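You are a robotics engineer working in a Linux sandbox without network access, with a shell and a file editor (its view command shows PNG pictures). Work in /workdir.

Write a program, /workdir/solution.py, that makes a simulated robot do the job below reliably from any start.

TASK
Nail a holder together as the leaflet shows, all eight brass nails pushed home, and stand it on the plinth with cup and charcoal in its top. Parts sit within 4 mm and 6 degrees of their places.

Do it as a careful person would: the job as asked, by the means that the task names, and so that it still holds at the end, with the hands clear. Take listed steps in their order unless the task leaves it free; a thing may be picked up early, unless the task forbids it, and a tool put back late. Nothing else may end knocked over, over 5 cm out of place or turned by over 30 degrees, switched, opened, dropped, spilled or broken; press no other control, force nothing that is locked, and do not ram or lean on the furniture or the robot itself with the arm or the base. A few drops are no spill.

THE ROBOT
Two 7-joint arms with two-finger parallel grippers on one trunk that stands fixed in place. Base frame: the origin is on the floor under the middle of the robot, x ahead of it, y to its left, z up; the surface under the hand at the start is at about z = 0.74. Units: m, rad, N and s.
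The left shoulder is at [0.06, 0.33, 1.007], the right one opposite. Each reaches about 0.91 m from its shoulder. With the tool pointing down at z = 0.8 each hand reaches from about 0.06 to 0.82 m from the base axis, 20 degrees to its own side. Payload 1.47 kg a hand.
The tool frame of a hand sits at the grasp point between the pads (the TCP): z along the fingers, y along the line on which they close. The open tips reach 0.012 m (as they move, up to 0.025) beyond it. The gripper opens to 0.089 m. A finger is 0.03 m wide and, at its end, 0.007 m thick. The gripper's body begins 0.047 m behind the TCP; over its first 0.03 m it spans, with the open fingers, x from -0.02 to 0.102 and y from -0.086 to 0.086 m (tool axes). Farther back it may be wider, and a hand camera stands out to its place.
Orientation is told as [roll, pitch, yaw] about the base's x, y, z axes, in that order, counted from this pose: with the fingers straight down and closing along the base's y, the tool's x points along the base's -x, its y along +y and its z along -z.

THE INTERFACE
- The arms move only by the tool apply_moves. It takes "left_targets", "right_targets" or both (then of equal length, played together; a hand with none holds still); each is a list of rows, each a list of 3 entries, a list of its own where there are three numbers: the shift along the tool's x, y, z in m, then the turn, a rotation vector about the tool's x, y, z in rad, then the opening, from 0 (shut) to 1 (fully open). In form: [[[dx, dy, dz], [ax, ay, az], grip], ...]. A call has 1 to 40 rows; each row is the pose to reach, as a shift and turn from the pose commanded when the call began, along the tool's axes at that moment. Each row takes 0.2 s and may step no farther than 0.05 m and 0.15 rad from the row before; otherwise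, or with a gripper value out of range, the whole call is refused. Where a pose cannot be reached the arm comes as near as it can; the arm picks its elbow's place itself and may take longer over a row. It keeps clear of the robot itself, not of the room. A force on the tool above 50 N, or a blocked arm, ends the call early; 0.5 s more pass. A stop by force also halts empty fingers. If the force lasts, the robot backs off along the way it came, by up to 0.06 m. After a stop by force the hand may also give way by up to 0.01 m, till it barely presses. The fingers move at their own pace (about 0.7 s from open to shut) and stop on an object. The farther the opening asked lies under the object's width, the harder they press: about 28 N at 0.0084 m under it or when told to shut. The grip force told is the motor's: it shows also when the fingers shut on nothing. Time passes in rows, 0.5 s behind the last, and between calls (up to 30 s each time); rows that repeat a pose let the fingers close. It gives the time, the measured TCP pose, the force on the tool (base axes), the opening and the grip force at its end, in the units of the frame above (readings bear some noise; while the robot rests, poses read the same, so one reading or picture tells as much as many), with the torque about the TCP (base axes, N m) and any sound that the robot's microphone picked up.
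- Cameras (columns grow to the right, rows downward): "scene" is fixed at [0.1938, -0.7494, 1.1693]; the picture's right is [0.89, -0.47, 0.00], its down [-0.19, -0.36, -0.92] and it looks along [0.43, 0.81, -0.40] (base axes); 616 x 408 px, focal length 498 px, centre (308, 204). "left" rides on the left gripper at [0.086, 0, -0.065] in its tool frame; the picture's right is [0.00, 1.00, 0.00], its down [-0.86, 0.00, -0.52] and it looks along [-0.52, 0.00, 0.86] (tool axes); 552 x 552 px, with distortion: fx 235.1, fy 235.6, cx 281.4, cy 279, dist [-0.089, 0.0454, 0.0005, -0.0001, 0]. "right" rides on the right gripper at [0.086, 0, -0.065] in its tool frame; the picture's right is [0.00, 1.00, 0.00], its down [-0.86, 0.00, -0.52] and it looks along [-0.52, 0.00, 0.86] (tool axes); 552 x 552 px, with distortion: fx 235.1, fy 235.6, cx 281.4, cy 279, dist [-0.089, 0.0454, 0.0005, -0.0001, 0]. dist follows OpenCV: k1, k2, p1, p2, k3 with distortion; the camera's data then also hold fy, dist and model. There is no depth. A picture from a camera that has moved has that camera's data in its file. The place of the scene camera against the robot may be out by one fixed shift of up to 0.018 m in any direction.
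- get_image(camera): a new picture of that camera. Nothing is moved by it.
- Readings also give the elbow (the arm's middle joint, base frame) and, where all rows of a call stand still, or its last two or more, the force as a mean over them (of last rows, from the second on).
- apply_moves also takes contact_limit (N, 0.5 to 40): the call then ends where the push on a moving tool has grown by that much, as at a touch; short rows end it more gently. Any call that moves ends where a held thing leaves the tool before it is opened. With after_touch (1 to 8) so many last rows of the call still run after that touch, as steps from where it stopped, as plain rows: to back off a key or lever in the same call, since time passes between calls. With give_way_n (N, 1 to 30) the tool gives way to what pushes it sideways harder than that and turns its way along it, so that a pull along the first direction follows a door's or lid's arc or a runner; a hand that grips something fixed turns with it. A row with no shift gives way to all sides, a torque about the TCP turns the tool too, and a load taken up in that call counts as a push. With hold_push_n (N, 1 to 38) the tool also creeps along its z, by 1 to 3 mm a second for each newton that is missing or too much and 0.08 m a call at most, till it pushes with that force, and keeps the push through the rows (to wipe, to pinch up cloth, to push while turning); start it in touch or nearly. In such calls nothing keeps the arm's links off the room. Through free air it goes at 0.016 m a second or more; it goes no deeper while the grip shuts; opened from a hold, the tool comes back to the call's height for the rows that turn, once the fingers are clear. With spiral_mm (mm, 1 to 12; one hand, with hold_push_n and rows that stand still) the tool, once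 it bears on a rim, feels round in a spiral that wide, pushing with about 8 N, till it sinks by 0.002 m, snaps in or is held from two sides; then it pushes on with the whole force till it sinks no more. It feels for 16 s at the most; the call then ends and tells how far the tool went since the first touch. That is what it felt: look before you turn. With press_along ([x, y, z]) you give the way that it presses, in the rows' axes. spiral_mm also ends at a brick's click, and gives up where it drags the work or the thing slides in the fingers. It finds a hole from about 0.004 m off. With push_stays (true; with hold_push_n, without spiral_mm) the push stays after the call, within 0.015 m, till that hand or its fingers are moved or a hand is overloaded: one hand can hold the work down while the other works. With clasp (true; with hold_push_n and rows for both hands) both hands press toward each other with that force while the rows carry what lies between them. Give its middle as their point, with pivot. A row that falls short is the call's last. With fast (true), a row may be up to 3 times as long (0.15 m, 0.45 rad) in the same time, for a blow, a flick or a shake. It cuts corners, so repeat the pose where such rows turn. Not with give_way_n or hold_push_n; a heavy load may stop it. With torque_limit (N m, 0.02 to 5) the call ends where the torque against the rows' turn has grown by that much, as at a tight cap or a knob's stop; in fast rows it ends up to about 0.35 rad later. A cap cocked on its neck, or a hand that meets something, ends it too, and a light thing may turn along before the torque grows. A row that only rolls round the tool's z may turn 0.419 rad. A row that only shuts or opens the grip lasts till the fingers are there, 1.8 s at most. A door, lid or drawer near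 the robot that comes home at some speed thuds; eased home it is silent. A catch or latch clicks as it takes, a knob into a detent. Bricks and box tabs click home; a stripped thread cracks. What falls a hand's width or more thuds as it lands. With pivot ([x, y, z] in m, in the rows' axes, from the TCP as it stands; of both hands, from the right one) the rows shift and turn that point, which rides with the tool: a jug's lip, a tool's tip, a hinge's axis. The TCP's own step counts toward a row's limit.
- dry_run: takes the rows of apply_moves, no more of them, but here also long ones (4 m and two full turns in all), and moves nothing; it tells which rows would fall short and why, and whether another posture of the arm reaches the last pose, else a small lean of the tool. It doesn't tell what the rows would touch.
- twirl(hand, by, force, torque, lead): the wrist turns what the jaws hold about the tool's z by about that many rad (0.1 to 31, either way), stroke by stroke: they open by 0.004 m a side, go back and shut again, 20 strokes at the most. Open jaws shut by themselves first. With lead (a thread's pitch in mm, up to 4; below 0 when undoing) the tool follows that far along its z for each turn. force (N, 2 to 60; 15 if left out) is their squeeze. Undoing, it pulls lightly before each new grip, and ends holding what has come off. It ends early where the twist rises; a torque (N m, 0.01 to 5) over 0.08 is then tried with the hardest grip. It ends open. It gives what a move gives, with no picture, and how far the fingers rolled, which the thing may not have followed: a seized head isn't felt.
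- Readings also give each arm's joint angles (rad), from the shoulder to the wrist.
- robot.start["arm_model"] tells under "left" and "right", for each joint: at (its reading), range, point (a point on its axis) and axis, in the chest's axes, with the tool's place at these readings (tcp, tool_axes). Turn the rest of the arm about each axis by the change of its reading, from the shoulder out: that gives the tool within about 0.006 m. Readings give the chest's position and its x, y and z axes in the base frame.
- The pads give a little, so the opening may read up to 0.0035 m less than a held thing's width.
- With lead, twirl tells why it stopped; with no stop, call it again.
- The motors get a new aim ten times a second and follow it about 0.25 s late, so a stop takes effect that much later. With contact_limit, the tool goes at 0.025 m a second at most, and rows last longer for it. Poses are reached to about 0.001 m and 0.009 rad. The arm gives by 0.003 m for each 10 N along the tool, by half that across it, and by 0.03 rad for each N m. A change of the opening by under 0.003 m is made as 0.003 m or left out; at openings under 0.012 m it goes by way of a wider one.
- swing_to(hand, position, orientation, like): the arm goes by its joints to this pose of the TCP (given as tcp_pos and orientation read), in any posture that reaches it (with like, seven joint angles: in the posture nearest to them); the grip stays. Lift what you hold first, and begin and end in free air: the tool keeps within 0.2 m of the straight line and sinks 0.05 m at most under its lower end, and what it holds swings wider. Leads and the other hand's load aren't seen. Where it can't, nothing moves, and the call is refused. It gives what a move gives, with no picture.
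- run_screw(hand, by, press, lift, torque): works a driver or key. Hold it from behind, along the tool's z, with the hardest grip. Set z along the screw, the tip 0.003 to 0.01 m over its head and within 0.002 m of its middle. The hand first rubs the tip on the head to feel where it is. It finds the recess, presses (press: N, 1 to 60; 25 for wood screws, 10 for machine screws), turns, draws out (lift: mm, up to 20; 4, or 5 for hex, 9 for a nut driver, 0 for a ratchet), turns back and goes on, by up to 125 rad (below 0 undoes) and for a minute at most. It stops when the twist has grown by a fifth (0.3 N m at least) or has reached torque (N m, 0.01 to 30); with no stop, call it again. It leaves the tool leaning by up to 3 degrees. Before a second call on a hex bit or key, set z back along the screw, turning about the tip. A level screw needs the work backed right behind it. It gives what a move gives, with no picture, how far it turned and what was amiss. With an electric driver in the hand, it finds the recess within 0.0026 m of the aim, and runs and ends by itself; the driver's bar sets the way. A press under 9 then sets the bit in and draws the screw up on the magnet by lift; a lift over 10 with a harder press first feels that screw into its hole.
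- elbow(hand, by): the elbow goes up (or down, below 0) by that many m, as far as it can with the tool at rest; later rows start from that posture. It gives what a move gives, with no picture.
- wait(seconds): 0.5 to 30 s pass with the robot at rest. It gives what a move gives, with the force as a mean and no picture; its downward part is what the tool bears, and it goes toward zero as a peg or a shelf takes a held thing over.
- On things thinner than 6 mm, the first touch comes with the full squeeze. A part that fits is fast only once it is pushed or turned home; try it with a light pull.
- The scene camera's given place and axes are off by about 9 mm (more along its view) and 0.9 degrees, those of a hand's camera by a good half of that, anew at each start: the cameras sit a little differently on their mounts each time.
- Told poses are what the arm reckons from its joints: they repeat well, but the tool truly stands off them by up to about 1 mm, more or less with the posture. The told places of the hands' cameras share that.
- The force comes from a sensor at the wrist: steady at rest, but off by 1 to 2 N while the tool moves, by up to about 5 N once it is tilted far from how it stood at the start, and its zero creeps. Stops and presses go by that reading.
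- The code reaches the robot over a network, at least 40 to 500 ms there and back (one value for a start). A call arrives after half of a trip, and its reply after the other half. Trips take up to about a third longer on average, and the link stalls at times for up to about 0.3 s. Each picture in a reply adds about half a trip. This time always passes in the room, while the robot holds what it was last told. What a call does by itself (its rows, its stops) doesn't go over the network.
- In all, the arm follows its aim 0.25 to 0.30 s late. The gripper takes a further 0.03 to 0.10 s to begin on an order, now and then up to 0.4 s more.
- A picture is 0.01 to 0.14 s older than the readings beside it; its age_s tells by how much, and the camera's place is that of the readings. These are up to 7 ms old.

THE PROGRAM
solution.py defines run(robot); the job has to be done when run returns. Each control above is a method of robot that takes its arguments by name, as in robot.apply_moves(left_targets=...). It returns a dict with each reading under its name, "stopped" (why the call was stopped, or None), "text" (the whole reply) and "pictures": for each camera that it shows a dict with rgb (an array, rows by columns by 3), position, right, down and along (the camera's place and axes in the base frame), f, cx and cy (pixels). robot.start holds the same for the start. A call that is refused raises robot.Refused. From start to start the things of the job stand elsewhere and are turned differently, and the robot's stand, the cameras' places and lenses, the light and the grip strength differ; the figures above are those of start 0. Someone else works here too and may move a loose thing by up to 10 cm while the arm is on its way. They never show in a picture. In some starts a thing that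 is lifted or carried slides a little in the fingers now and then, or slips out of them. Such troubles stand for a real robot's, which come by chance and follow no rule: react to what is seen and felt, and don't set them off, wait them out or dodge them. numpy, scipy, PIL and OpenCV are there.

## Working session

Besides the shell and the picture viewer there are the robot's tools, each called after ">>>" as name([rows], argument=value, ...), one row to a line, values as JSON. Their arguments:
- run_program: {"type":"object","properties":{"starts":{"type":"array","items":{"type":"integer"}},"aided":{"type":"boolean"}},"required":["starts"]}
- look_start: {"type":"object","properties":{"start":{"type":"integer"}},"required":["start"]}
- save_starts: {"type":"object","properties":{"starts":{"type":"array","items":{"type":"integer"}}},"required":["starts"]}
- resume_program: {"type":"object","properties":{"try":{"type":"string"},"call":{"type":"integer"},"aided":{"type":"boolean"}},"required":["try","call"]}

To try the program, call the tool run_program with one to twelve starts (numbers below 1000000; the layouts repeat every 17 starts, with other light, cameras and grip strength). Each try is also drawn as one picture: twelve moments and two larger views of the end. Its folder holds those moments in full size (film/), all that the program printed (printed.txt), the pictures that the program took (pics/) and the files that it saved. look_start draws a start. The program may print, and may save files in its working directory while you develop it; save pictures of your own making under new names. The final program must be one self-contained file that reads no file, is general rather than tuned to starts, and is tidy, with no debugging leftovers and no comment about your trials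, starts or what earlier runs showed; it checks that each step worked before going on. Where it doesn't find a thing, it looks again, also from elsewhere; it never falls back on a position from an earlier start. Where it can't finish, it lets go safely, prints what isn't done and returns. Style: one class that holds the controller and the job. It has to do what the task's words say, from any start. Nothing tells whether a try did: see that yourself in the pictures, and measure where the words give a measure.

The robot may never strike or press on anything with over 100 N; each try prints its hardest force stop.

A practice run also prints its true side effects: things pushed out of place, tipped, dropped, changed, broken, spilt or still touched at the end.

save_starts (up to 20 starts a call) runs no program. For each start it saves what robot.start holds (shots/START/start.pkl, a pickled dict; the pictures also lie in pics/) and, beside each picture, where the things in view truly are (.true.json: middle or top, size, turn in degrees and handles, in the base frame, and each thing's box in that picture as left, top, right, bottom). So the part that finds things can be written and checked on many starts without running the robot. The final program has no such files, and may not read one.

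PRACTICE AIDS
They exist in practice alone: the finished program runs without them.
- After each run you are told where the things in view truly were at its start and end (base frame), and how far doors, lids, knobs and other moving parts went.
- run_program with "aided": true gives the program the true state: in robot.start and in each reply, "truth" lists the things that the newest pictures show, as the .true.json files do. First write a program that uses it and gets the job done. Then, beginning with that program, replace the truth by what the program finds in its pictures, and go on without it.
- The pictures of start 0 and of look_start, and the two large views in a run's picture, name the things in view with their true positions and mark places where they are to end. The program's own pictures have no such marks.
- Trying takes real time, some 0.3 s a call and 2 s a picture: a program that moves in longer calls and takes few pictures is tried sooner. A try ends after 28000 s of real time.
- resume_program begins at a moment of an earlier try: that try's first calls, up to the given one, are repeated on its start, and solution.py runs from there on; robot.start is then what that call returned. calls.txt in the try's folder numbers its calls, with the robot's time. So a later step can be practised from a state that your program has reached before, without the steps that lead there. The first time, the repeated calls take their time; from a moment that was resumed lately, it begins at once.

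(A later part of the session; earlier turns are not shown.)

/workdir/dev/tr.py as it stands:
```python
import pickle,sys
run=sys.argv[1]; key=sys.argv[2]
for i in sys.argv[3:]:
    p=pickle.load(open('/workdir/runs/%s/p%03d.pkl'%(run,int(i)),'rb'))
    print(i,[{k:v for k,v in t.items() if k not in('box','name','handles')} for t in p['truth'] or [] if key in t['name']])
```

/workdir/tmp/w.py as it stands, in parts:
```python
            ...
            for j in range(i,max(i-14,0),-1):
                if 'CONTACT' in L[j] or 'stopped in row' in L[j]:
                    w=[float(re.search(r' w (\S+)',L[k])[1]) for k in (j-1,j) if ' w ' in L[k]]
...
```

```bash
cd /workdir && dev/G 027_start27 20 125 170 | head -40; python3 dev/tr.py 027_start25 panel 14 16 18 19 20 21 22 23 24 25| sed "s/'size': [^]]*],//g; s/'foot_top_z': [^]]*]//g; s/'centre': //g" | cut -c1-260;  python3 dev/tr.py 027_start27 panel 14 16 18 19 20 21 22 23 24 25| sed "s/'size': [^]]*],//g; s/'foot_top_z': [^]]*]//g; s/'centre': //g" | cut -c1-260
```

```text
#25 44s calibrated right 0.70 <[582.5 21.2 740] [0 -0 0.2]> <[-5.7 -3.8 -2] [-0.6 0.5 0.1]>
#25 44s calibrated left 0.73 <[582.2 20 740] [0 0 -0]> <[-0.6 1.5 -1.2] [0 0 -0]>
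#25 44s located keyhole panel 1 0.72 <[601.8 416.3 764.7] [0 0 11.4]>
#25 44s located keyhole panel 2 0.69 <[626.6 294.3 764.3] [0 0 11.4]>
#25 44s located side panel 1 0.54 <[469.6 321.5 780.8] [0 -3.6 82.3]>
#25 44s located side panel 2 0.52 <[421.9 327.8 780.7] [0 -3.6 82.3]>
#25 44s located plinth 0.52 <[575.7 -225.8 740] [0 -0 84.2]>
#25 44s located nail block 0.67 <[462 -269.5 740.2] [0 0 0.2]>
#25 44s located cup 0.34 <[565.5 -366.8 739.8] [0 0 68.6]>
#25 44s located charcoal 0.47 <[411.8 -64.4 748.1] [-0 -0 16]>
#25 44s nail 0.19 0.92 <[637.4 -372.3 744.5] [63.2 90 0]>
#25 44s nail 0.16 0.93 <[427.6 -10.2 744.5] [-173.3 90 0]>
#25 44s nail 0.16 0.80 <[682 -286.4 744.5] [168.1 90 0]>
#25 44s nail 0.16 0.92 <[769.1 -281.6 744.5] [-118.6 90 0]>
#25 44s nail 0.16 0.89 <[673.6 -261.8 744.5] [-98.1 90 0]>
#25 44s nail 0.15 0.92 <[564.2 -466.9 744.5] [172.1 90 0]>
#25 44s nail 0.14 0.91 <[691.6 -445 744.5] [-176.7 90 0]>
#25 44s nail 0.12 0.88 <[710.7 -286.3 744.5] [-74.8 90 0]>
#25 44s === STEP stand side panel 1 in bay A
#25 44s fetch side panel 1 left 0.1 g1 left 0.0 g1
#27 77s refit side panel 1 0.85 <[469.6 321.7 780.9] [0 -3.6 82.2]> by[-0.04 0.18 0.05] [0.00 -0.00 -0.09] 6
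#36 94s refit side panel 1 0.87 <[582 133.2 892.9] [-0.1 -0.3 5.1]> by[-0.72 -0.46 -0.71] [-0.03 0.32 -0.17] 5
#36 94s base 0.71 <[-0.2 -0.6 0.5] [0.1 0.1 0]>
#43 109s base 0.69 <[-0.4 -0.7 0.3] [0.1 0.1 -0]>
#43 109s sits side panel 1 0.89 <[0.5 -0.6 0.4] [0.1 -0.1 -0.3]>
#43 109s === STEP stand side panel 2 in bay A
#43 109s fetch side panel 2 left 0.4 g1 left 0.0 g1
#45 116s refit side panel 2 0.87 <[421.9 328 780.8] [0.1 -3.5 82.2]> by[-0.01 0.22 0.18] [-0.05 0.05 -0.12] 8
#53 135s refit side panel 2 0.92 <[583.1 57.4 892.7] [0 -0.9 -4.5]> by[0.60 -0.19 -0.61] [-0.10 0.46 -0.07] 6
#53 135s base 0.71 <[-0.1 -0.7 0] [0 0.1 -0.1]>
#60 150s base 0.72 <[-0.2 -0.7 0.1] [0.1 0.1 -0.1]>
#60 150s sits side panel 2 0.85 <[-0.7 0.3 0.7] [0 -0.1 0.3]>
#60 150s === STEP lay keyhole panel 1 on
#60 150s fetch keyhole panel 1 left 0.0 g1 left 1.0 g1
#63 156s refit keyhole panel 1 0.89 <[602.3 416.2 763.8] [0.1 0 11.4]> by[0.52 -0.11 -0.92] [0.09 0.04 0.00] 3
#71 173s refit keyhole panel 1 0.88 <[582.3 95.5 858.6] [0.1 -3.3 0.1]> by[0.67 0.07 -0.38] [-0.05 -0.20 -0.05] 8
#71 173s base 0.66 <[-0.1 -0.9 -0.2] [0 0.1 -0.1]>
#77 184s base 0.74 <[-0.2 -0.6 -0.1] [0.1 0.1 -0.1]>
#77 184s sits keyhole panel 1 0.87 <[0.4 -0.2 -0.1] [-0.1 0.2 0.2]>
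#77 184s === STEP push nail 1 home in keyhole panel 1
14 [{[0.583, 0.334, 0.892],  'yaw': -175.0, 'tilt': 90, }, {[0.406, 0.506, 0.78],  'yaw': -99.0, 'tilt': 90, }, {[0.622, 0.491, 0.764],  'yaw': -167.0, 'tilt': 0, }, {[0.595, 0.613, 0.764],  'yaw': -167.0, 'tilt': 0, }]
16 [{[0.583, 0.332, 0.802],  'yaw': -175.0, 'tilt': 90, }, {[0.406, 0.506, 0.78],  'yaw': -99.0, 'tilt': 90, }, {[0.622, 0.491, 0.764],  'yaw': -167.0, 'tilt': 0, }, {[0.595, 0.613, 0.764],  'yaw': -167.0, 'tilt': 0, }, {[0.609, 0.55, 0.75],  'yaw': -77.0, 'ti
18 [{[0.583, 0.332, 0.802],  'yaw': -175.0, 'tilt': 90, }, {[0.583, 0.257, 0.802],  'yaw': 175.0, 'tilt': 90, }, {[0.622, 0.491, 0.764],  'yaw': -167.0, 'tilt': 0, }, {[0.595, 0.613, 0.764],  'yaw': -167.0, 'tilt': 0, }]
19 [{[0.583, 0.332, 0.802],  'yaw': -175.0, 'tilt': 90, }, {[0.583, 0.257, 0.802],  'yaw': 175.0, 'tilt': 90, }, {[0.622, 0.491, 0.764],  'yaw': -167.0, 'tilt': 0, }, {[0.595, 0.613, 0.764],  'yaw': -167.0, 'tilt': 0, }, {[0.609, 0.55, 0.75],  'yaw': -77.0, 't
20 [{[0.583, 0.332, 0.802],  'yaw': -175.0, 'tilt': 90, }, {[0.583, 0.257, 0.802],  'yaw': 175.0, 'tilt': 90, }, {[0.622, 0.491, 0.764],  'yaw': -167.0, 'tilt': 0, }, {[0.583, 0.295, 0.859],  'yaw': 180.0, 'tilt': 4, }]
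21 [{[0.583, 0.332, 0.802],  'yaw': -175.0, 'tilt': 90, }, {[0.583, 0.257, 0.802],  'yaw': 175.0, 'tilt': 90, }, {[0.622, 0.491, 0.764],  'yaw': -167.0, 'tilt': 0, }, {[0.583, 0.295, 0.834],  'yaw': 180.0, 'tilt': 4, }]
22 [{[0.583, 0.332, 0.802],  'yaw': -175.0, 'tilt': 90, }, {[0.583, 0.257, 0.802],  'yaw': 175.0, 'tilt': 90, }, {[0.622, 0.491, 0.764],  'yaw': -167.0, 'tilt': 0, }, {[0.583, 0.295, 0.834],  'yaw': 180.0, 'tilt': 4, }]
23 [{[0.583, 0.332, 0.802],  'yaw': -175.0, 'tilt': 90, }, {[0.583, 0.257, 0.802],  'yaw': 175.0, 'tilt': 90, }, {[0.622, 0.491, 0.764],  'yaw': -167.0, 'tilt': 0, }, {[0.583, 0.295, 0.834],  'yaw': 180.0, 'tilt': 4, }]
24 [{[0.583, 0.332, 0.802],  'yaw': -175.0, 'tilt': 90, }, {[0.583, 0.257, 0.802],  'yaw': 175.0, 'tilt': 90, }, {[0.622, 0.491, 0.764],  'yaw': -167.0, 'tilt': 0, }, {[0.583, 0.295, 0.834],  'yaw': 180.0, 'tilt': 4, }]
25 [{[0.583, 0.332, 0.802],  'yaw': -175.0, 'tilt': 90, }, {[0.583, 0.257, 0.802],  'yaw': 175.0, 'tilt': 90, }, {[0.622, 0.491, 0.764],  'yaw': -167.0, 'tilt': 0, }, {[0.583, 0.295, 0.834],  'yaw': 180.0, 'tilt': 4, }]
14 [{[0.582, 0.134, 0.892],  'yaw': -175.0, 'tilt': 90, }, {[0.423, 0.328, 0.78],  'yaw': -98.0, 'tilt': 90, }, {[0.628, 0.295, 0.764],  'yaw': -169.0, 'tilt': 0, }, {[0.603, 0.417, 0.764],  'yaw': -169.0, 'tilt': 0, }, {[0.616, 0.353, 0.75],  'yaw': -79.0, 't
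16 [{[0.583, 0.133, 0.802],  'yaw': -175.0, 'tilt': 90, }, {[0.423, 0.328, 0.78],  'yaw': -98.0, 'tilt': 90, }, {[0.628, 0.295, 0.764],  'yaw': -169.0, 'tilt': 0, }, {[0.603, 0.417, 0.764],  'yaw': -169.0, 'tilt': 0, }, {[0.616, 0.353, 0.75],  'yaw': -79.0, 't
18 [{[0.583, 0.133, 0.802],  'yaw': -175.0, 'tilt': 90, }, {[0.582, 0.058, 0.802],  'yaw': 176.0, 'tilt': 90, }, {[0.628, 0.295, 0.764],  'yaw': -169.0, 'tilt': 0, }, {[0.603, 0.417, 0.764],  'yaw': -169.0, 'tilt': 0, }]
19 [{[0.583, 0.133, 0.802],  'yaw': -175.0, 'tilt': 90, }, {[0.582, 0.058, 0.802],  'yaw': 176.0, 'tilt': 90, }, {[0.628, 0.295, 0.764],  'yaw': -169.0, 'tilt': 0, }, {[0.603, 0.417, 0.764],  'yaw': -169.0, 'tilt': 0, }, {[0.616, 0.353, 0.75],  'yaw': -79.0, '
20 [{[0.583, 0.133, 0.802],  'yaw': -175.0, 'tilt': 90, }, {[0.582, 0.058, 0.802],  'yaw': 176.0, 'tilt': 90, }, {[0.628, 0.295, 0.764],  'yaw': -169.0, 'tilt': 0, }, {[0.583, 0.096, 0.858],  'yaw': -180.0, 'tilt': 4, }]
21 [{[0.583, 0.133, 0.802],  'yaw': -175.0, 'tilt': 90, }, {[0.583, 0.057, 0.802],  'yaw': 176.0, 'tilt': 90, }, {[0.628, 0.295, 0.764],  'yaw': -169.0, 'tilt': 0, }, {[0.583, 0.095, 0.834],  'yaw': -180.0, 'tilt': 4, }]
22 [{[0.583, 0.133, 0.802],  'yaw': -175.0, 'tilt': 90, }, {[0.583, 0.057, 0.802],  'yaw': 176.0, 'tilt': 90, }, {[0.628, 0.295, 0.764],  'yaw': -169.0, 'tilt': 0, }, {[0.583, 0.095, 0.834],  'yaw': -180.0, 'tilt': 4, }, {[0.616, 0.353, 0.75],  'yaw': -79.0, '
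23 [{[0.583, 0.133, 0.802],  'yaw': -175.0, 'tilt': 90, }, {[0.583, 0.057, 0.802],  'yaw': 176.0, 'tilt': 90, }, {[0.628, 0.295, 0.764],  'yaw': -169.0, 'tilt': 0, }, {[0.583, 0.095, 0.834],  'yaw': -180.0, 'tilt': 4, }]
24 [{[0.583, 0.133, 0.802],  'yaw': -175.0, 'tilt': 90, }, {[0.583, 0.057, 0.802],  'yaw': 176.0, 'tilt': 90, }, {[0.628, 0.295, 0.764],  'yaw': -169.0, 'tilt': 0, }, {[0.583, 0.095, 0.834],  'yaw': -180.0, 'tilt': 4, }]
25 [{[0.583, 0.133, 0.802],  'yaw': -175.0, 'tilt': 90, }, {[0.583, 0.057, 0.802],  'yaw': 176.0, 'tilt': 90, }, {[0.628, 0.295, 0.764],  'yaw': -169.0, 'tilt': 0, }, {[0.583, 0.095, 0.834],  'yaw': -180.0, 'tilt': 4, }]
```

```bash
cd /workdir && for s in 18 27; do dev/P 026_start$s 0 999 | grep "pushed" | sed 's/([^)]*)//g' | cut -c1-200; done; dev/L 027_start25 160 200 180 | grep -v "peck\|pic" | sed 's/stopped in row//; s/stops so far//'
```

```text
#115 8.5:-1N 7.1:2N 4.6:2N 3.2:5N 2.0:8N -0.1:9N => pushed to [-0.1633 0.1107 15.0167] [0.7
#163 4.5:-1N 4.4:4N 2.8:5N 1.4:7N -0.4:9N => pushed to [-0.1334 -0.1089 15.2602] [1.2
#211 3.9:-1N 3.9:2N 2.3:6N -0.0:7N => pushed to [0.0744 0.47 15.0306] [0.5
#321 4.3:-0N 3.9:4N 2.3:5N 0.9:7N 0.0:9N => pushed to [-0.016 0.0465 14.8443] [2.2
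#446 7.3:0N 7.3:5N 7.0:8N 5.7:10N 4.5:11N 3.5:14N 0.9:14N -1.3:16N => pushed to [0.4162 0.1582 16.1757] [1.9
#114 9.3:-1N 8.8:3N 5.2:2N 4.0:5N 2.9:7N 1.8:10N -0.5:10N => pushed to [0.4702 0.064 15.2655] [-0.1
#161 8.5:-1N 7.1:2N 4.6:2N 3.5:5N 2.3:9N -0.2:10N => pushed to [-0.2114 -0.4162 15.3835] [0.5
#211 9.0:-1N 8.8:2N 5.0:2N 4.2:5N 3.3:7N 2.2:10N SNAP -1.2:10N => pushed to [0.0422 -0.1259 16.1282] [-0.4
#309 4.7:-1N 4.8:4N 3.0:5N 2.2:8N SNAP -1.0:7N => pushed to [0.4452 0.2681 15.9524] [-1
#454 7.5:1N 7.1:4N 6.4:8N 6.3:10N 6.2:14N 6.0:17N => pushed to [-0.1273 0.9354 9.095] [2.2
#160 300s swing r <[503.4 -315.8 938.9] [-43.6 3.7 -148.6]> e [0.5 0.6 0.2] F [-0.1 -1 -1.9] w 13.9 0 q [-0.5 0.3 0.2 1.8 0.5 1.6 -0.9]
#161 303s swing r <[604.1 -328.2 874.8] [91.4 89.8 1.4]> e [0.7 0.1 0.2] F [1.7 -1.9 -1.9] w 13.9 0.1 q [-0.8 1 0.5 1.5 0.9 1.6 -2.4]
#163 304s move r <[603.8 -298 949.8] [-131.9 90 138]> e [0.4 0.3 0.2] F [1.5 -1.9 -1.8] w 13.9 0
#164 304s refit nail 3 0.8526 <[604.9 -237.3 949.8] [3.8 77.9 -91.4]> by [0.0552 1.3256 1.7265] [5.2143 -12.0975 0.0874] True
#165 306s move r <[598.7 -298.3 962.4] [4 77.9 -91.2]> e [-0.5 0.1 -0.5] F [1.6 -1.7 -1.7] w 13.9 0.1
#166 309s move r <[602.2 -270 957] [4.3 77.9 -90.8]> e [0.3 0.1 0.2] F [1.5 -1.5 -1.5] w 13.9 0
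#167 310s move r <[602 -269.8 956.9] [4.1 78 -91]> e [0.1 0.3 0.1] F [1 -1.4 -1.5] w 2 18.1
#168 311s move l <[604.3 -214.9 949.7] [-89.9 -0.2 0]> e [0.1 0.1 -0.1] F [1.6 1.2 0.7] w 16 0
#169 313s move l <[602.7 -145.6 950] [-89.9 -0.1 0]> e [-1.5 -0.6 0.2] F [1.7 0.9 0.5] w 16 0.1
#169 313s TROUBLE a nail missed its hole 
#169 313s === STATE 169 trouble
#170 316s swing l <[466.7 167.3 987.5] [-15.2 -14.6 -71]> e [0.1 0.7 -0.2] F [0.6 0.8 0] w 16 0.1 q [-0.3 -0.1 0.5 2.1 0.4 1.3 1.9]
#171 318s swing l <[419.9 300 959.8] [-0.1 -0.2 -89.9]> e [-0.1 0 -0.2] F [0.5 -0.1 0] w 16 0 q [-0.1 -0.4 0.1 2.4 0.1 1.1 1.6]
#171 318s fetch nail 3 right 0.0 g20 left 0.2 g1
#172 326s swing r <[603.8 -283.2 950.9] [89.9 59.8 -0.2]> e [0.2 0.1 0.8] F [1.8 -1.6 -1.8] w 2 18 q [-1.2 1.1 1.1 1.7 0.6 1.3 -2.6]
#173 328s swing l <[668.8 -170.9 988.3] [-90 -30.2 -0.4]> e [-0.1 -0.6 -0.1] F [1.3 1.2 0.4] w 16 0.1 q [-0 1.1 0.9 1.2 1.1 0.8 2.1]
#175 330s move l <[604.1 -200 950.5] [-90 -30.3 -0.2]> e [0.1 0.2 -0.2] F [1.4 1.2 0.7] w 16 0.1
#176 330s refit nail 3 0.9359 <[603.6 -248.4 950] [89.8 59.9 -0.2]> by [-0.1468 -0.2288 -1.4679] [-0 0 0] True
#177 332s move l <[603.8 -198.7 949.4] [-90 -30.3 -0.3]> e [0.2 0.1 -0.5] F [1.3 0.9 0.5] w 16 0
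#178 334s move l <[603.7 -227.6 949.8] [-90.4 -30 0.3]> e [0.1 0.2 -0.2] F [1.5 1.4 0.5] w 16 0.1
#179 336s move l <[603.7 -227.6 949.8] [-90.4 -30 0.3]> e [0.1 0.2 -0.2] F [1.4 1.4 0.7] w 9.2 22
#180 336s move r <[603.8 -283.3 950.2] [89.8 59.9 -0.3]> e [0.2 -0 0.1] F [1.6 -1.6 -1.8] w 13.9 0
#181 338s move r <[603.4 -353.2 949.9] [89.8 59.9 -0.3]> e [-0.2 0.1 -0.2] F [2 -1.8 -1.8] w 13.9 0
#182 344s swing l <[499 222 919.8] [9.2 -7.2 -173]> e [-0.1 -0.1 0.3] F [0.6 0.3 0.1] w 9.2 21.8 q [0 0.1 0.1 2.1 0.2 1.1 0.2]
#183 345s swing l <[529 269 904.7] [0 3.6 -179.9]> e [-0.2 -0.1 -0.5] F [0.3 -0.2 -0.1] w 9.2 21.7 q [0 0 0.1 2.2 -0 0.8 0.1]
#184 346s move l <[529.6 268.9 884.8] [0 3.6 -179.9]> e [0.4 -0.2 -0.4] F [0.7 0 0] w 9.2 22.3
#185 346s refit nail 3 0.8042 <[531 268.4 864.1] [-176.4 -8 -90.4]> by [0.1329 0.483 -0.0406] [-8.0297 -0 0] True
#186 348s move l <[529 266.7 884.7] [-8 3.7 -179.9]> e [-0.1 -0 -0.3] F [0.4 -0.1 -0.1] w 9.2 22.1
#187 354s move l <[530.2 267.3 866.7] [-7.9 3.8 -179.9]> e [0 0.6 -0.3] F [0.8 0.4 0.9] w 9.2 21.4
#187 354s TROUBLE a nail doesn't stand out of the fingers 
#187 354s === STATE 187 trouble
#188 356s move l <[530.1 267.3 866.7] [-7.9 3.8 -179.9]> e [-0.1 0.6 -0.3] F [1 0.8 1] w 9.2 21.7
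#188 356s fetch nail 3 left 0.0 g1 left 0.3 g1
#189 361s move l <[530.1 267.3 866.7] [-7.9 3.8 -179.9]> e [-0.1 0.6 -0.3] F [1.1 0.9 0.9] w 9.2 21.4
#190 362s swing l <[528 266.7 904.8] [-9.2 3.4 165.1]> e [-0.4 -0.1 -0.1] F [0.5 0 -0.1] w 9.2 21.4 q [0 0 0.1 2.2 -0.2 0.8 0.1]
#191 363s move l <[528.4 266.9 885.3] [-9.1 3.5 165.2]> e [-0 0.1 0.4] F [0.5 -0.3 -0.1] w 9.2 22.2
#192 363s refit nail 3 0.7843 <[529.7 269.5 864.8] [-176.5 0.3 -104.8]> by [-0.847 -0.0243 -0.001] [-0.7552 -0 0] True
#193 365s move l <[529 266.7 884.8] [-9.6 3.7 165.1]> e [-0.2 0.4 -0.1] F [0.6 0.2 0] w 9.2 21.4
#194 371s move l <[530.2 266.5 866.6] [-9.6 3.7 165.2]> e [-0.1 0.2 -0.4] F [0.5 0.2 0.1] w 9.2 21.2
#194 371s TROUBLE a nail doesn't stand out of the fingers 
#194 371s === STATE 194 trouble
#195 373s move l <[530.3 266.5 866.7] [-9.6 3.7 165.2]> e [-0 0.2 -0.3] F [0.4 0 -0.1] w 9.2 21.6
#195 373s aside nail 3 left 0 1
#196 375s move l <[530.3 266.5 866.7] [-9.6 3.7 165.2]> e [-0 0.2 -0.3] F [0.3 0.1 -0.1] w 9.2 22
#197 376s swing l <[507.7 208.5 850.3] [-9.3 3 164.7]> e [95.9 140.9 39.3] F [0 1.8 -0.2] w 8.8 22.1 q [0.1 0.1 0.2 2.3 -0.3 0.7 0.3] : 1, the hardest at 155 N stopped 
#198 378s wait l <[508.2 208.3 850.7] [-9.2 3.1 164.8]> e [0 0 0] F [0.6 0.5 -0.3] w 8.8 21.9 : 1, the hardest at 155 N
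#198 378s TROUBLE the left arm was stopped on its way 
#198 378s === STATE 198 trouble
#199 382s move l <[508.5 207.8 905.6] [-9.2 3.1 164.8]> e [0.3 -0.5 -0.1] F [0.3 0 -0.4] w 8.8 22.3 : 1, the hardest at 155 N
#200 383s swing l <[419.8 300 959.6] [0.1 -0.1 179.8]> e [-0.2 0 -0.4] F [0.5 0 -0.1] w 8.8 22.2 q [0 -0.4 0 2.4 0 1.1 0.1] : 1, the hardest at 155 N
#200 383s fetch nail 3 left 0.0 g1 left 0.3 g1
```

```bash
cd /workdir && for s in 25 27; do grep -h "peck" runs/027_start$s/log.txt | awk '{printf "%s%s%s ", $4,":",$7}'; echo; done; dev/G 027_start27 160 320 190; dev/G 027_start24 76 110 170
```

```text
0:-0.6436] 7.5:-6.2593] 7.5:-6.7956] 7.5:-6.3789] 7.5:-7.5061] 7.5:-7.2704] 7.5:-7.2153] 7.5:-7.3873] 7.5:-6.9293] 7.5:-6.9765] 7.5:-6.3653] 7.5:-6.2491] 7.5:-6.2327] 7.5:-7.7639] 7.5:-5.0563] 7.5:-4.3373] 
0:-0.8001] 7.5:-5.8981] 7.5:-6.3705] 7.5:-6.3951] 7.5:-6.8865] 7.5:-6.952] 7.5:-7.0446] 7.5:-5.1187] 7.5:-4.467] 7.5:-4.7182] 7.5:-4.0878] 7.5:-4.0569] 7.5:-7.6016] 7.5:-3.5283] 7.5:-3.5604] 7.5:-4.9728] 
#161 348s refit nail 2 0.49 <[423.1 -128.7 949.9] [173.3 -83.7 -92.4]> by[0.02 -0.66 3.17] [-8.92 -6.59 -0.26] True
#166 358s TROUBLE a nail missed its hole 
#169 366s fetch nail 2 right 0.0 g20 left 0.0 g0
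#175 383s refit nail 2 0.94 <[422.4 -137.4 950.1] [90.1 29.9 0.2]> by[-0.35 -0.14 -2.85] [0 0 -0] True
#184 400s refit nail 2 0.87 <[530.2 67.6 865] [-176.3 -7.4 -90.3]> by[0.63 0.19 0.00] [7.60 -0 -0] True
#188 407s refit keyhole panel 1 0.51 <[582.4 91.2 833.5] [-1.1 -3.1 -0.1]> by[-0.22 -3.32 -0.58] [-1.18 0.40 -0.26] 20
#188 407s TROUBLE the keyhole panel 1 isn't where it was 
#203 435s found keyhole panel 1 0.59 <[579.7 27.5 812.4] [-157.4 22.6 -0.6]> [0.24 0 0 0.27 0.15 0.15 0.01 0.27 0.59 0.59 0.59 0.59 0.59 0.23 0.2 0.59 0.59 0.22 0.26 0.24 0.59 0.1 0.19 0.26 
#203 435s aside nail 2 left 0 0
#231 519s fallen nail 0.20 [390.67 44.98 744.5] 0.88 <[391.5 43.5 744.5] [-140 90 0]>
#231 519s fetch keyhole panel 1 right 0.2 g0 right 1.4 g0
#234 535s refit keyhole panel 1 0.78 <[579.8 27.3 812.5] [22.6 22.6 -0.8]> by[0.07 -0.14 0.12] [0.00 0.00 -0.21] 6
#244 557s refit keyhole panel 1 0.73 <[583.4 95.8 858.1] [0.2 -3 0]> by[-0.17 -0.16 1.42] [-0.06 0.53 0.05] 9
#244 557s base 0.58 <[0.5 0.3 -0.1] [0.1 0.1 0.1]>
#250 569s base 0.61 <[0.6 0.1 -0.3] [0.1 0.1 0.1]>
#250 569s sits keyhole panel 1 0.33 <[-0.2 -1.2 -1.9] [0 0.1 0.3]>
#250 569s refit keyhole panel 1 0.65 <[582.4 92.3 822.2] [21.8 1.5 -0.3]> by[-0.35 -2.00 -9.70] [21.71 4.83 -0.45] 25
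#250 569s TROUBLE the keyhole panel 1 doesn't sit in its place 
#251 574s fetch keyhole panel 1 left 0.9 g0 left 1.1 g0
#254 583s refit keyhole panel 1 0.77 <[582.7 91.8 821.6] [21.8 1.6 -0.4]> by[0.30 -0.51 -0.53] [0.02 0.05 -0.07] 7
#260 596s refit keyhole panel 1 0.71 <[582.6 96.5 859.3] [0.6 -4 0]> by[-1.24 1.04 0.25] [-0.45 -0.54 -0.03] 10
#260 596s base 0.67 <[-0.3 -0.7 0.1] [0.1 0.1 -0.1]>
#266 608s base 0.70 <[-0.5 -0.5 -0.2] [0.1 0.1 -0.1]>
#266 608s sits keyhole panel 1 0.34 <[-0.2 -1.5 -1.6] [0 0 0.2]>
#266 608s refit keyhole panel 1 0.45 <[583.2 95.7 820.5] [8.9 -2.8 0.3]> by[1.15 2.31 -11.70] [8.79 0.62 0.55] 25
#266 608s TROUBLE the keyhole panel 1 isn't where it was 
#277 630s found keyhole panel 1 0.64 <[582.6 92.3 821.7] [-156 1.3 -0.4]> [0.32 0 0 0.45 0.02 0.01 0.18 0.29 0.64 0.01 0.64 0 0.06 0 0.29 0.15 0.29 0 0.42 0.19 0.32 0 0.26 0.03 0 0.15 0.64 0
#277 630s fetch keyhole panel 1 left 1.3 g1 left 1.0 g1
#280 662s refit keyhole panel 1 0.87 <[582.5 91.7 821.6] [24.1 1.2 -0.3]> by[-0.08 -0.60 -0.12] [0.06 -0.03 0.12] 3
#286 674s refit keyhole panel 1 0.88 <[582.3 96.2 859] [-0.6 -3 0.1]> by[0.34 0.01 0.35] [-0.51 -0.32 -0.10] 8
#286 674s base 0.68 <[-0.3 -0.8 -0.1] [0 0.1 -0.1]>
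#292 686s base 0.66 <[-0.1 -0.6 -0.1] [0.1 0.1 -0.1]>
#292 686s sits keyhole panel 1 0.28 <[0.1 0.1 -1.2] [0.1 -0 -0]>
#292 686s refit keyhole panel 1 0.72 <[583.2 92.7 821.4] [19.2 0.2 -0.3]> by[0.60 -2.19 -11.38] [19.00 3.54 0.27] 25
#292 686s TROUBLE the keyhole panel 1 doesn't sit in its place 
#293 691s fetch keyhole panel 1 left 0.8 g0 left 1.1 g0
#296 697s refit keyhole panel 1 0.73 <[582.9 92.6 821.9] [19.1 0.2 -0.1]> by[-0.22 -0.16 0.48] [-0.05 -0.01 0.26] 9
#302 710s refit keyhole panel 1 0.65 <[582.2 94.7 858.7] [0.6 -4.5 0.1]> by[0.38 -0.08 0.42] [-0.34 -0.82 0.18] 13
#302 710s base 0.68 <[-0.3 -0.6 0] [0.1 0.1 -0.1]>
#308 722s base 0.70 <[-0.2 -0.6 -0.2] [0.1 0.1 -0.1]>
#308 722s sits keyhole panel 1 0.29 <[-0.3 -1.5 -1] [0.2 -0.4 -0.3]>
#308 722s refit keyhole panel 1 0.74 <[583.8 92.5 820.7] [20 -0.6 -0.6]> by[1.59 -0.89 -12.07] [19.77 2.99 0.48] 25
#308 722s TROUBLE the keyhole panel 1 doesn't sit in its place 
#79 196s base 0.70 <[-0.4 -0.2 0] [0 -0.1 0.1]>
#79 196s sits keyhole panel 1 0.85 <[0.7 -0.4 -0.1] [-0.1 0.1 -0.1]>
#79 196s === STEP push nail 1 home in keyhole panel 1
#79 196s fetch nail 6 right 0.1 g15 left 0.0 g0
#83 210s refit nail 6 0.17 <[334.1 -29.5 744.2] [86.6 89.9 -156.8]> by[-3.94 5.32 -0.34] [-0.03 0.07 -3.53] True
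#83 210s TROUBLE the nail 6 isn't where it was 
#108 260s fallen nail 0.21 [318.00 42.62 744.5] 0.69 <[318.1 41.2 744.5] [-112.6 90 0]>
#108 260s fetch nail 7 right 0.0 g15 left 0.0 g0
#110 280s refit nail 7 0.95 <[499 -277.3 744.6] [1.9 90 53]> by[-0.24 -0.06 0.09] [0.00 -0.00 0.10] True
```

```bash
cd /workdir && wc -l src/*.py && cat src/j_work.py
```

```text
   164 src/a_math.py
   143 src/b_shape.py
   141 src/c_parts.py
   222 src/d_view.py
   104 src/e_fallen.py
   152 src/e_nail.py
   140 src/e_ways.py
   408 src/f_job.py
   133 src/g_find.py
   127 src/h_handle.py
   233 src/i_carry.py
   198 src/j_work.py
  2165 total

    # Nailing

    def next_nail(self):
        """The nail in a hand, or else one that is easy to take. Those on the work or near bay B go first, as they are in the way."""
        def judge(nail):
            return min([way.cost for way in self.picks(nail, nail.kind.grips)] + [10]) / 4

        bay = (self.things["jig"].pose @ BAY_B)[:3, 3]
        options = [(10 * norm(nail.pose[:3, 3] - bay) - 50 * nail.pose[2, 3], nail) for nail in self.loose_nails()]
        return self.load[LEFT] or self.load[RIGHT] or self.cheapest(options, judge) or self.find_nail()

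    def reseat(self, hand):
        """Passes a nail that sits badly to the other hand, so that it can be taken anew."""
        load = self.load[hand]
        self.hand_over(hand, self.cheapest([(grip.cost, grip) for grip in load.kind.between if can_pass(load.grip, grip)]))

    def peck(self, hand, guesses, depth):
        """Tries guesses of a mouth's pose and of the nail's pose in the hand. Gives the first that lets the point pass a depth in mm."""
        for mouth, nail in guesses:
            start, goal = (mouth @ shift(z=(depth + more) * MM - NAIL_LENGTH) @ inverse(nail) for more in (-2.5, 5))
            self.move(hand, start)
            self.move(hand, goal, 1, 0.7 * MM, contact_limit=3)
            self.log("peck", depth, (inverse(goal) @ self.measured(hand))[:3, 3] / MM)  #dev
            if (goal - self.measured(hand))[:3, 3] @ mouth[:3, 2] < 3.2 * MM:
                return mouth, nail
            self.move(hand, start)
        raise Missed("a nail missed its hole")

    def set_nail(self, name, hole):
        """Sticks a nail through a hole of a keyhole panel into the side panel under it."""
        panel = self.things[name]
        mouth = panel.pose @ shift(*hole) @ OVER
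        targets = [(abs(yaw) / 40, mouth @ turn(z=(side + yaw) * DEG) @ at_mm(z=-10)) for side in (-90, 90) for yaw in both_ways(15, 30)]
        hand, target = self.fetch(self.next_nail(), targets)
        load, mouth = self.load[hand], placed(target, mouth[:3, 3])
        inward = shift(*-7 * MM * np.sign(hole[1]) * panel.pose[:3, 1])

        def at(depth):
            return mouth @ shift(z=depth * MM - NAIL_LENGTH) @ inverse(load.pose)

        # A first look tells how the nail leans, a touch on the panel how far it stands out, a second look where the hole is.
        self.make_way(OTHER[hand], at(16))
        self.travel(hand, inward @ at(-10), at(16))
        self.measure_load(hand, [self.picture(hand)], [0.01, 0.002, 0, 0.5, 0, 0], shift(*load.pose[:3, 3]))
        room = clearance([at(9)], load.width, self.others())[0]
        if abs(load.pose[1, 2]) > 0.42 or room < -MM or self.plan(hand, [at(-10), at(9)])[0] == np.inf:
            self.reseat(hand)
            raise Trouble("a nail leans too much in the fingers")
        self.move(hand, inward @ at(-10))
        if self.move(hand, inward @ at(8), 18 * MM, 0.6 * MM, contact_limit=3):
            raise Trouble("a nail doesn't stand out of the fingers")
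        touch = self.measured(hand)
        self.move(hand, inverse(inward) @ shift(z=8 * MM) @ self.aim[hand])
        view = self.picture(hand)
        self.confirm(panel, [view], SEATED)
        point, darkness = hole_in(view, placed(mouth, carry(panel.pose, hole)))
        self.log("hole", (point - carry(panel.pose, hole)) / MM, darkness)  #dev
        if darkness < 0.05:
            raise Trouble("a nail hole isn't to be seen")
        mouth = placed(mouth, point)
        load.pose = load.pose @ shift(z=-carry(inverse(mouth) @ touch @ load.pose, NAIL_POINT)[2])
        self.measure_load(hand, [view], [0.01, 0.002, 0, 0.03, 0, 0], shift(*carry(load.pose, NAIL_POINT)))
        self.log("in hand", load.pose, "nominal", inverse(load.grip.tool))  #dev

        # Neither a lean toward the camera nor the hole in the side panel shows, so these are felt for.
        self.snapped = False
        try:
            load.pose = self.peck(hand, [(mouth, nudged(load.pose, (0, 0, 0, 0, lean * DEG, 0))) for lean in both_ways(4, 8, 12, 16)], 0)[1]
            mouth = self.peck(hand, [(shift(*panel.pose[:3, :2] @ offset) @ mouth, load.pose) for offset in SPIRAL], THICK)[0]
        except Missed:
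            self.move(hand, at(-10), contact_limit=15)
            self.reseat(hand)
            raise
        self.press(hand, at(15), 16)
        self.log("pushed to", (inverse(mouth) @ self.held(hand).pose)[:3, 3] / MM + (0, 0, 20), self.force(hand))  #dev
        self.let_go(hand)
        self.nails_left -= 1
        self.standing = hand, placed(turn_between(self.aim[hand][:3, 2], mouth[:3, 2]) @ self.aim[hand], mouth[:3, 3])
        self.move(hand, at(-8))

    def nail(self, name, hole):
        """Sets a nail and presses on it with the shut finger tips till it snaps home."""
        if not self.standing:
            self.set_nail(name, hole)
        hand, mouth = self.standing
        leans = [(abs(lean) / 2, turn(y=lean * DEG) @ shift(lean / 3 * MM, 0, -tip_reach(0))) for lean in both_ways(7, 14, 20)]
        tips = self.cheapest(leans, lambda tips: min(self.plan(hand, [mouth @ at_mm(z=-23) @ tips, mouth @ tips])[0], 99))

        def at(height):
            return mouth @ at_mm(z=-height) @ tips

        self.make_way(OTHER[hand], at(0))
        self.travel(hand, at(23), at(0))
        self.set_fingers(hand, 0)
        self.press(hand, at(0), 38)
        height = (at(0) - self.measured(hand))[:3, 3] @ mouth[:3, 2]
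        self.log("pressed to", height / MM, self.force(hand), self.snapped)  #dev
        self.move(hand, at(30))
        if not self.snapped:
            self.set_fingers(hand, WIDE_OPEN)
            if height > 9.5 * MM or not brass_at(self.picture(hand), carry(mouth, [0, 0, HEAD_HALF - max(height, 2 * HEAD_HALF)])):
                self.standing, self.nails_left = None, self.nails_left + 1
                self.note_nail("fallen nail", mouth @ at_mm(z=-10))
                raise Trouble("a nail is loose")
            if height > 2 * HEAD_HALF + 1.5 * MM or self.variety < 2:
                raise Trouble("a nail doesn't go home")
        self.standing = None

    def join(self, name, panel, *parts):
        """Takes a nailed panel and the parts under it as one thing from now on."""
        self.note(name, KINDS[name].shape, self.things.pop(panel).pose @ inverse(FACE_PLACE))
        for part in parts:
            del self.things[part]

    # The job

    def stand_clear(self):
        """Gets the hands into free air on their own sides."""
        for hand in sorted(OTHER, key=lambda hand: bool(self.load[hand])):
            self.withdraw(hand)
        for hand in (LEFT, RIGHT, LEFT):
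            with contextlib.suppress(Trouble):
                self.make_way(hand, shift(0.45, 0, TABLE_TOP + 0.15) @ DOWN)

    def recover(self):
        """Looks at what a hand holds, lays it down if it keeps causing trouble, and finds what is lost."""
        self.stand_clear()
        for hand, load in self.load.items():
            if load and load.shape is not NAIL:
                self.inspect(hand)
            if load and self.variety % 3 == 0:
                self.set_aside(load)
        for item in [item for item in self.things.values() if item.lost]:
            self.find_again(item)

    def persist(self, steps):
        """Does the last step. After trouble it does so again with more variety, and first mends the placings just before it.

        Gives the trouble that is left.
        """
        placings = list(itertools.takewhile(lambda step: step[1] == self.place, steps[-2::-1]))[::-1]
        for self.variety in range(TRIES):
            try:
                if self.variety:
                    self.recover()
                for _, step, *arguments in placings * bool(self.variety and not self.standing) + steps[-1:]:
                    step(*arguments)
                return None
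            except (Trouble, self.robot.Refused, ValueError) as trouble:
                self.log("TROUBLE", trouble, "" if isinstance(trouble, Trouble) else _tb.format_exc()[-900:])  #dev
                print("T#%d" % self.robot.n, str(trouble)[:60])  #dev
                self.save("trouble")  #dev
                if self.variety == TRIES - 1:
                    return trouble

    def steps(self):
        def nailing(panel):
            return [(f"push nail {number} home in {panel}", self.nail, panel, hole) for number, hole in enumerate(HOLES, 1)]

        half = turn(z=np.pi)
        return [("find the things", self.survey),
                ("stand side panel 1 in bay A", self.place, "side panel 1", "jig", BAY_A @ SIDE_PLACES[1]),
                ("stand side panel 2 in bay A", self.place, "side panel 2", "jig", BAY_A @ SIDE_PLACES[0]),
                ("lay keyhole panel 1 on", self.place, "keyhole panel 1", "jig", BAY_A @ FACE_PLACE),
                *nailing("keyhole panel 1"),
                ("", self.join, "trough", "keyhole panel 1", "side panel 1", "side panel 2"),
                ("turn it over into bay B", self.place, "trough", "jig", BAY_B @ OVER),
                ("lay keyhole panel 2 on", self.place, "keyhole panel 2", "jig", BAY_B @ FACE_PLACE),
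                *nailing("keyhole panel 2"),
                ("", self.join, "holder", "keyhole panel 2", "trough"),
                ("stand the holder on the plinth", self.place, "holder", "plinth", ON_PLINTH, half @ ON_PLINTH),
                ("hang the cup in the holder", self.place, "cup", "holder", CUP_PLACE, CUP_PLACE @ half),
                ("lay the charcoal in the cup", self.place, "charcoal", "cup", CHARCOAL_PLACE, CHARCOAL_PLACE @ half)]

    def work(self):
        steps = self.steps()
        for number in range(len(steps)):
            _ = steps[number][0]  #dev
            if number < getattr(self, "done", 0): continue  #dev
            self.log("=== STEP", _)  #dev
            trouble = self.persist(steps[:number + 1])
            if trouble:
                print(f"Stopped because {trouble}. Not done:", "; ".join(name for name, *_ in steps[number:] if name))
                break
            self.done = number + 1; self.save("after " + _)  #dev
        else:
            print("The holder is nailed together and stands on the plinth with cup and charcoal.")
        for hand in OTHER:
            with contextlib.suppress(Trouble, self.robot.Refused):
                if self.load[hand]:
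                    self.set_aside(self.load[hand])
        with contextlib.suppress(Trouble, self.robot.Refused):
            self.stand_clear()


def run(robot):
    Job(robot).work()
```

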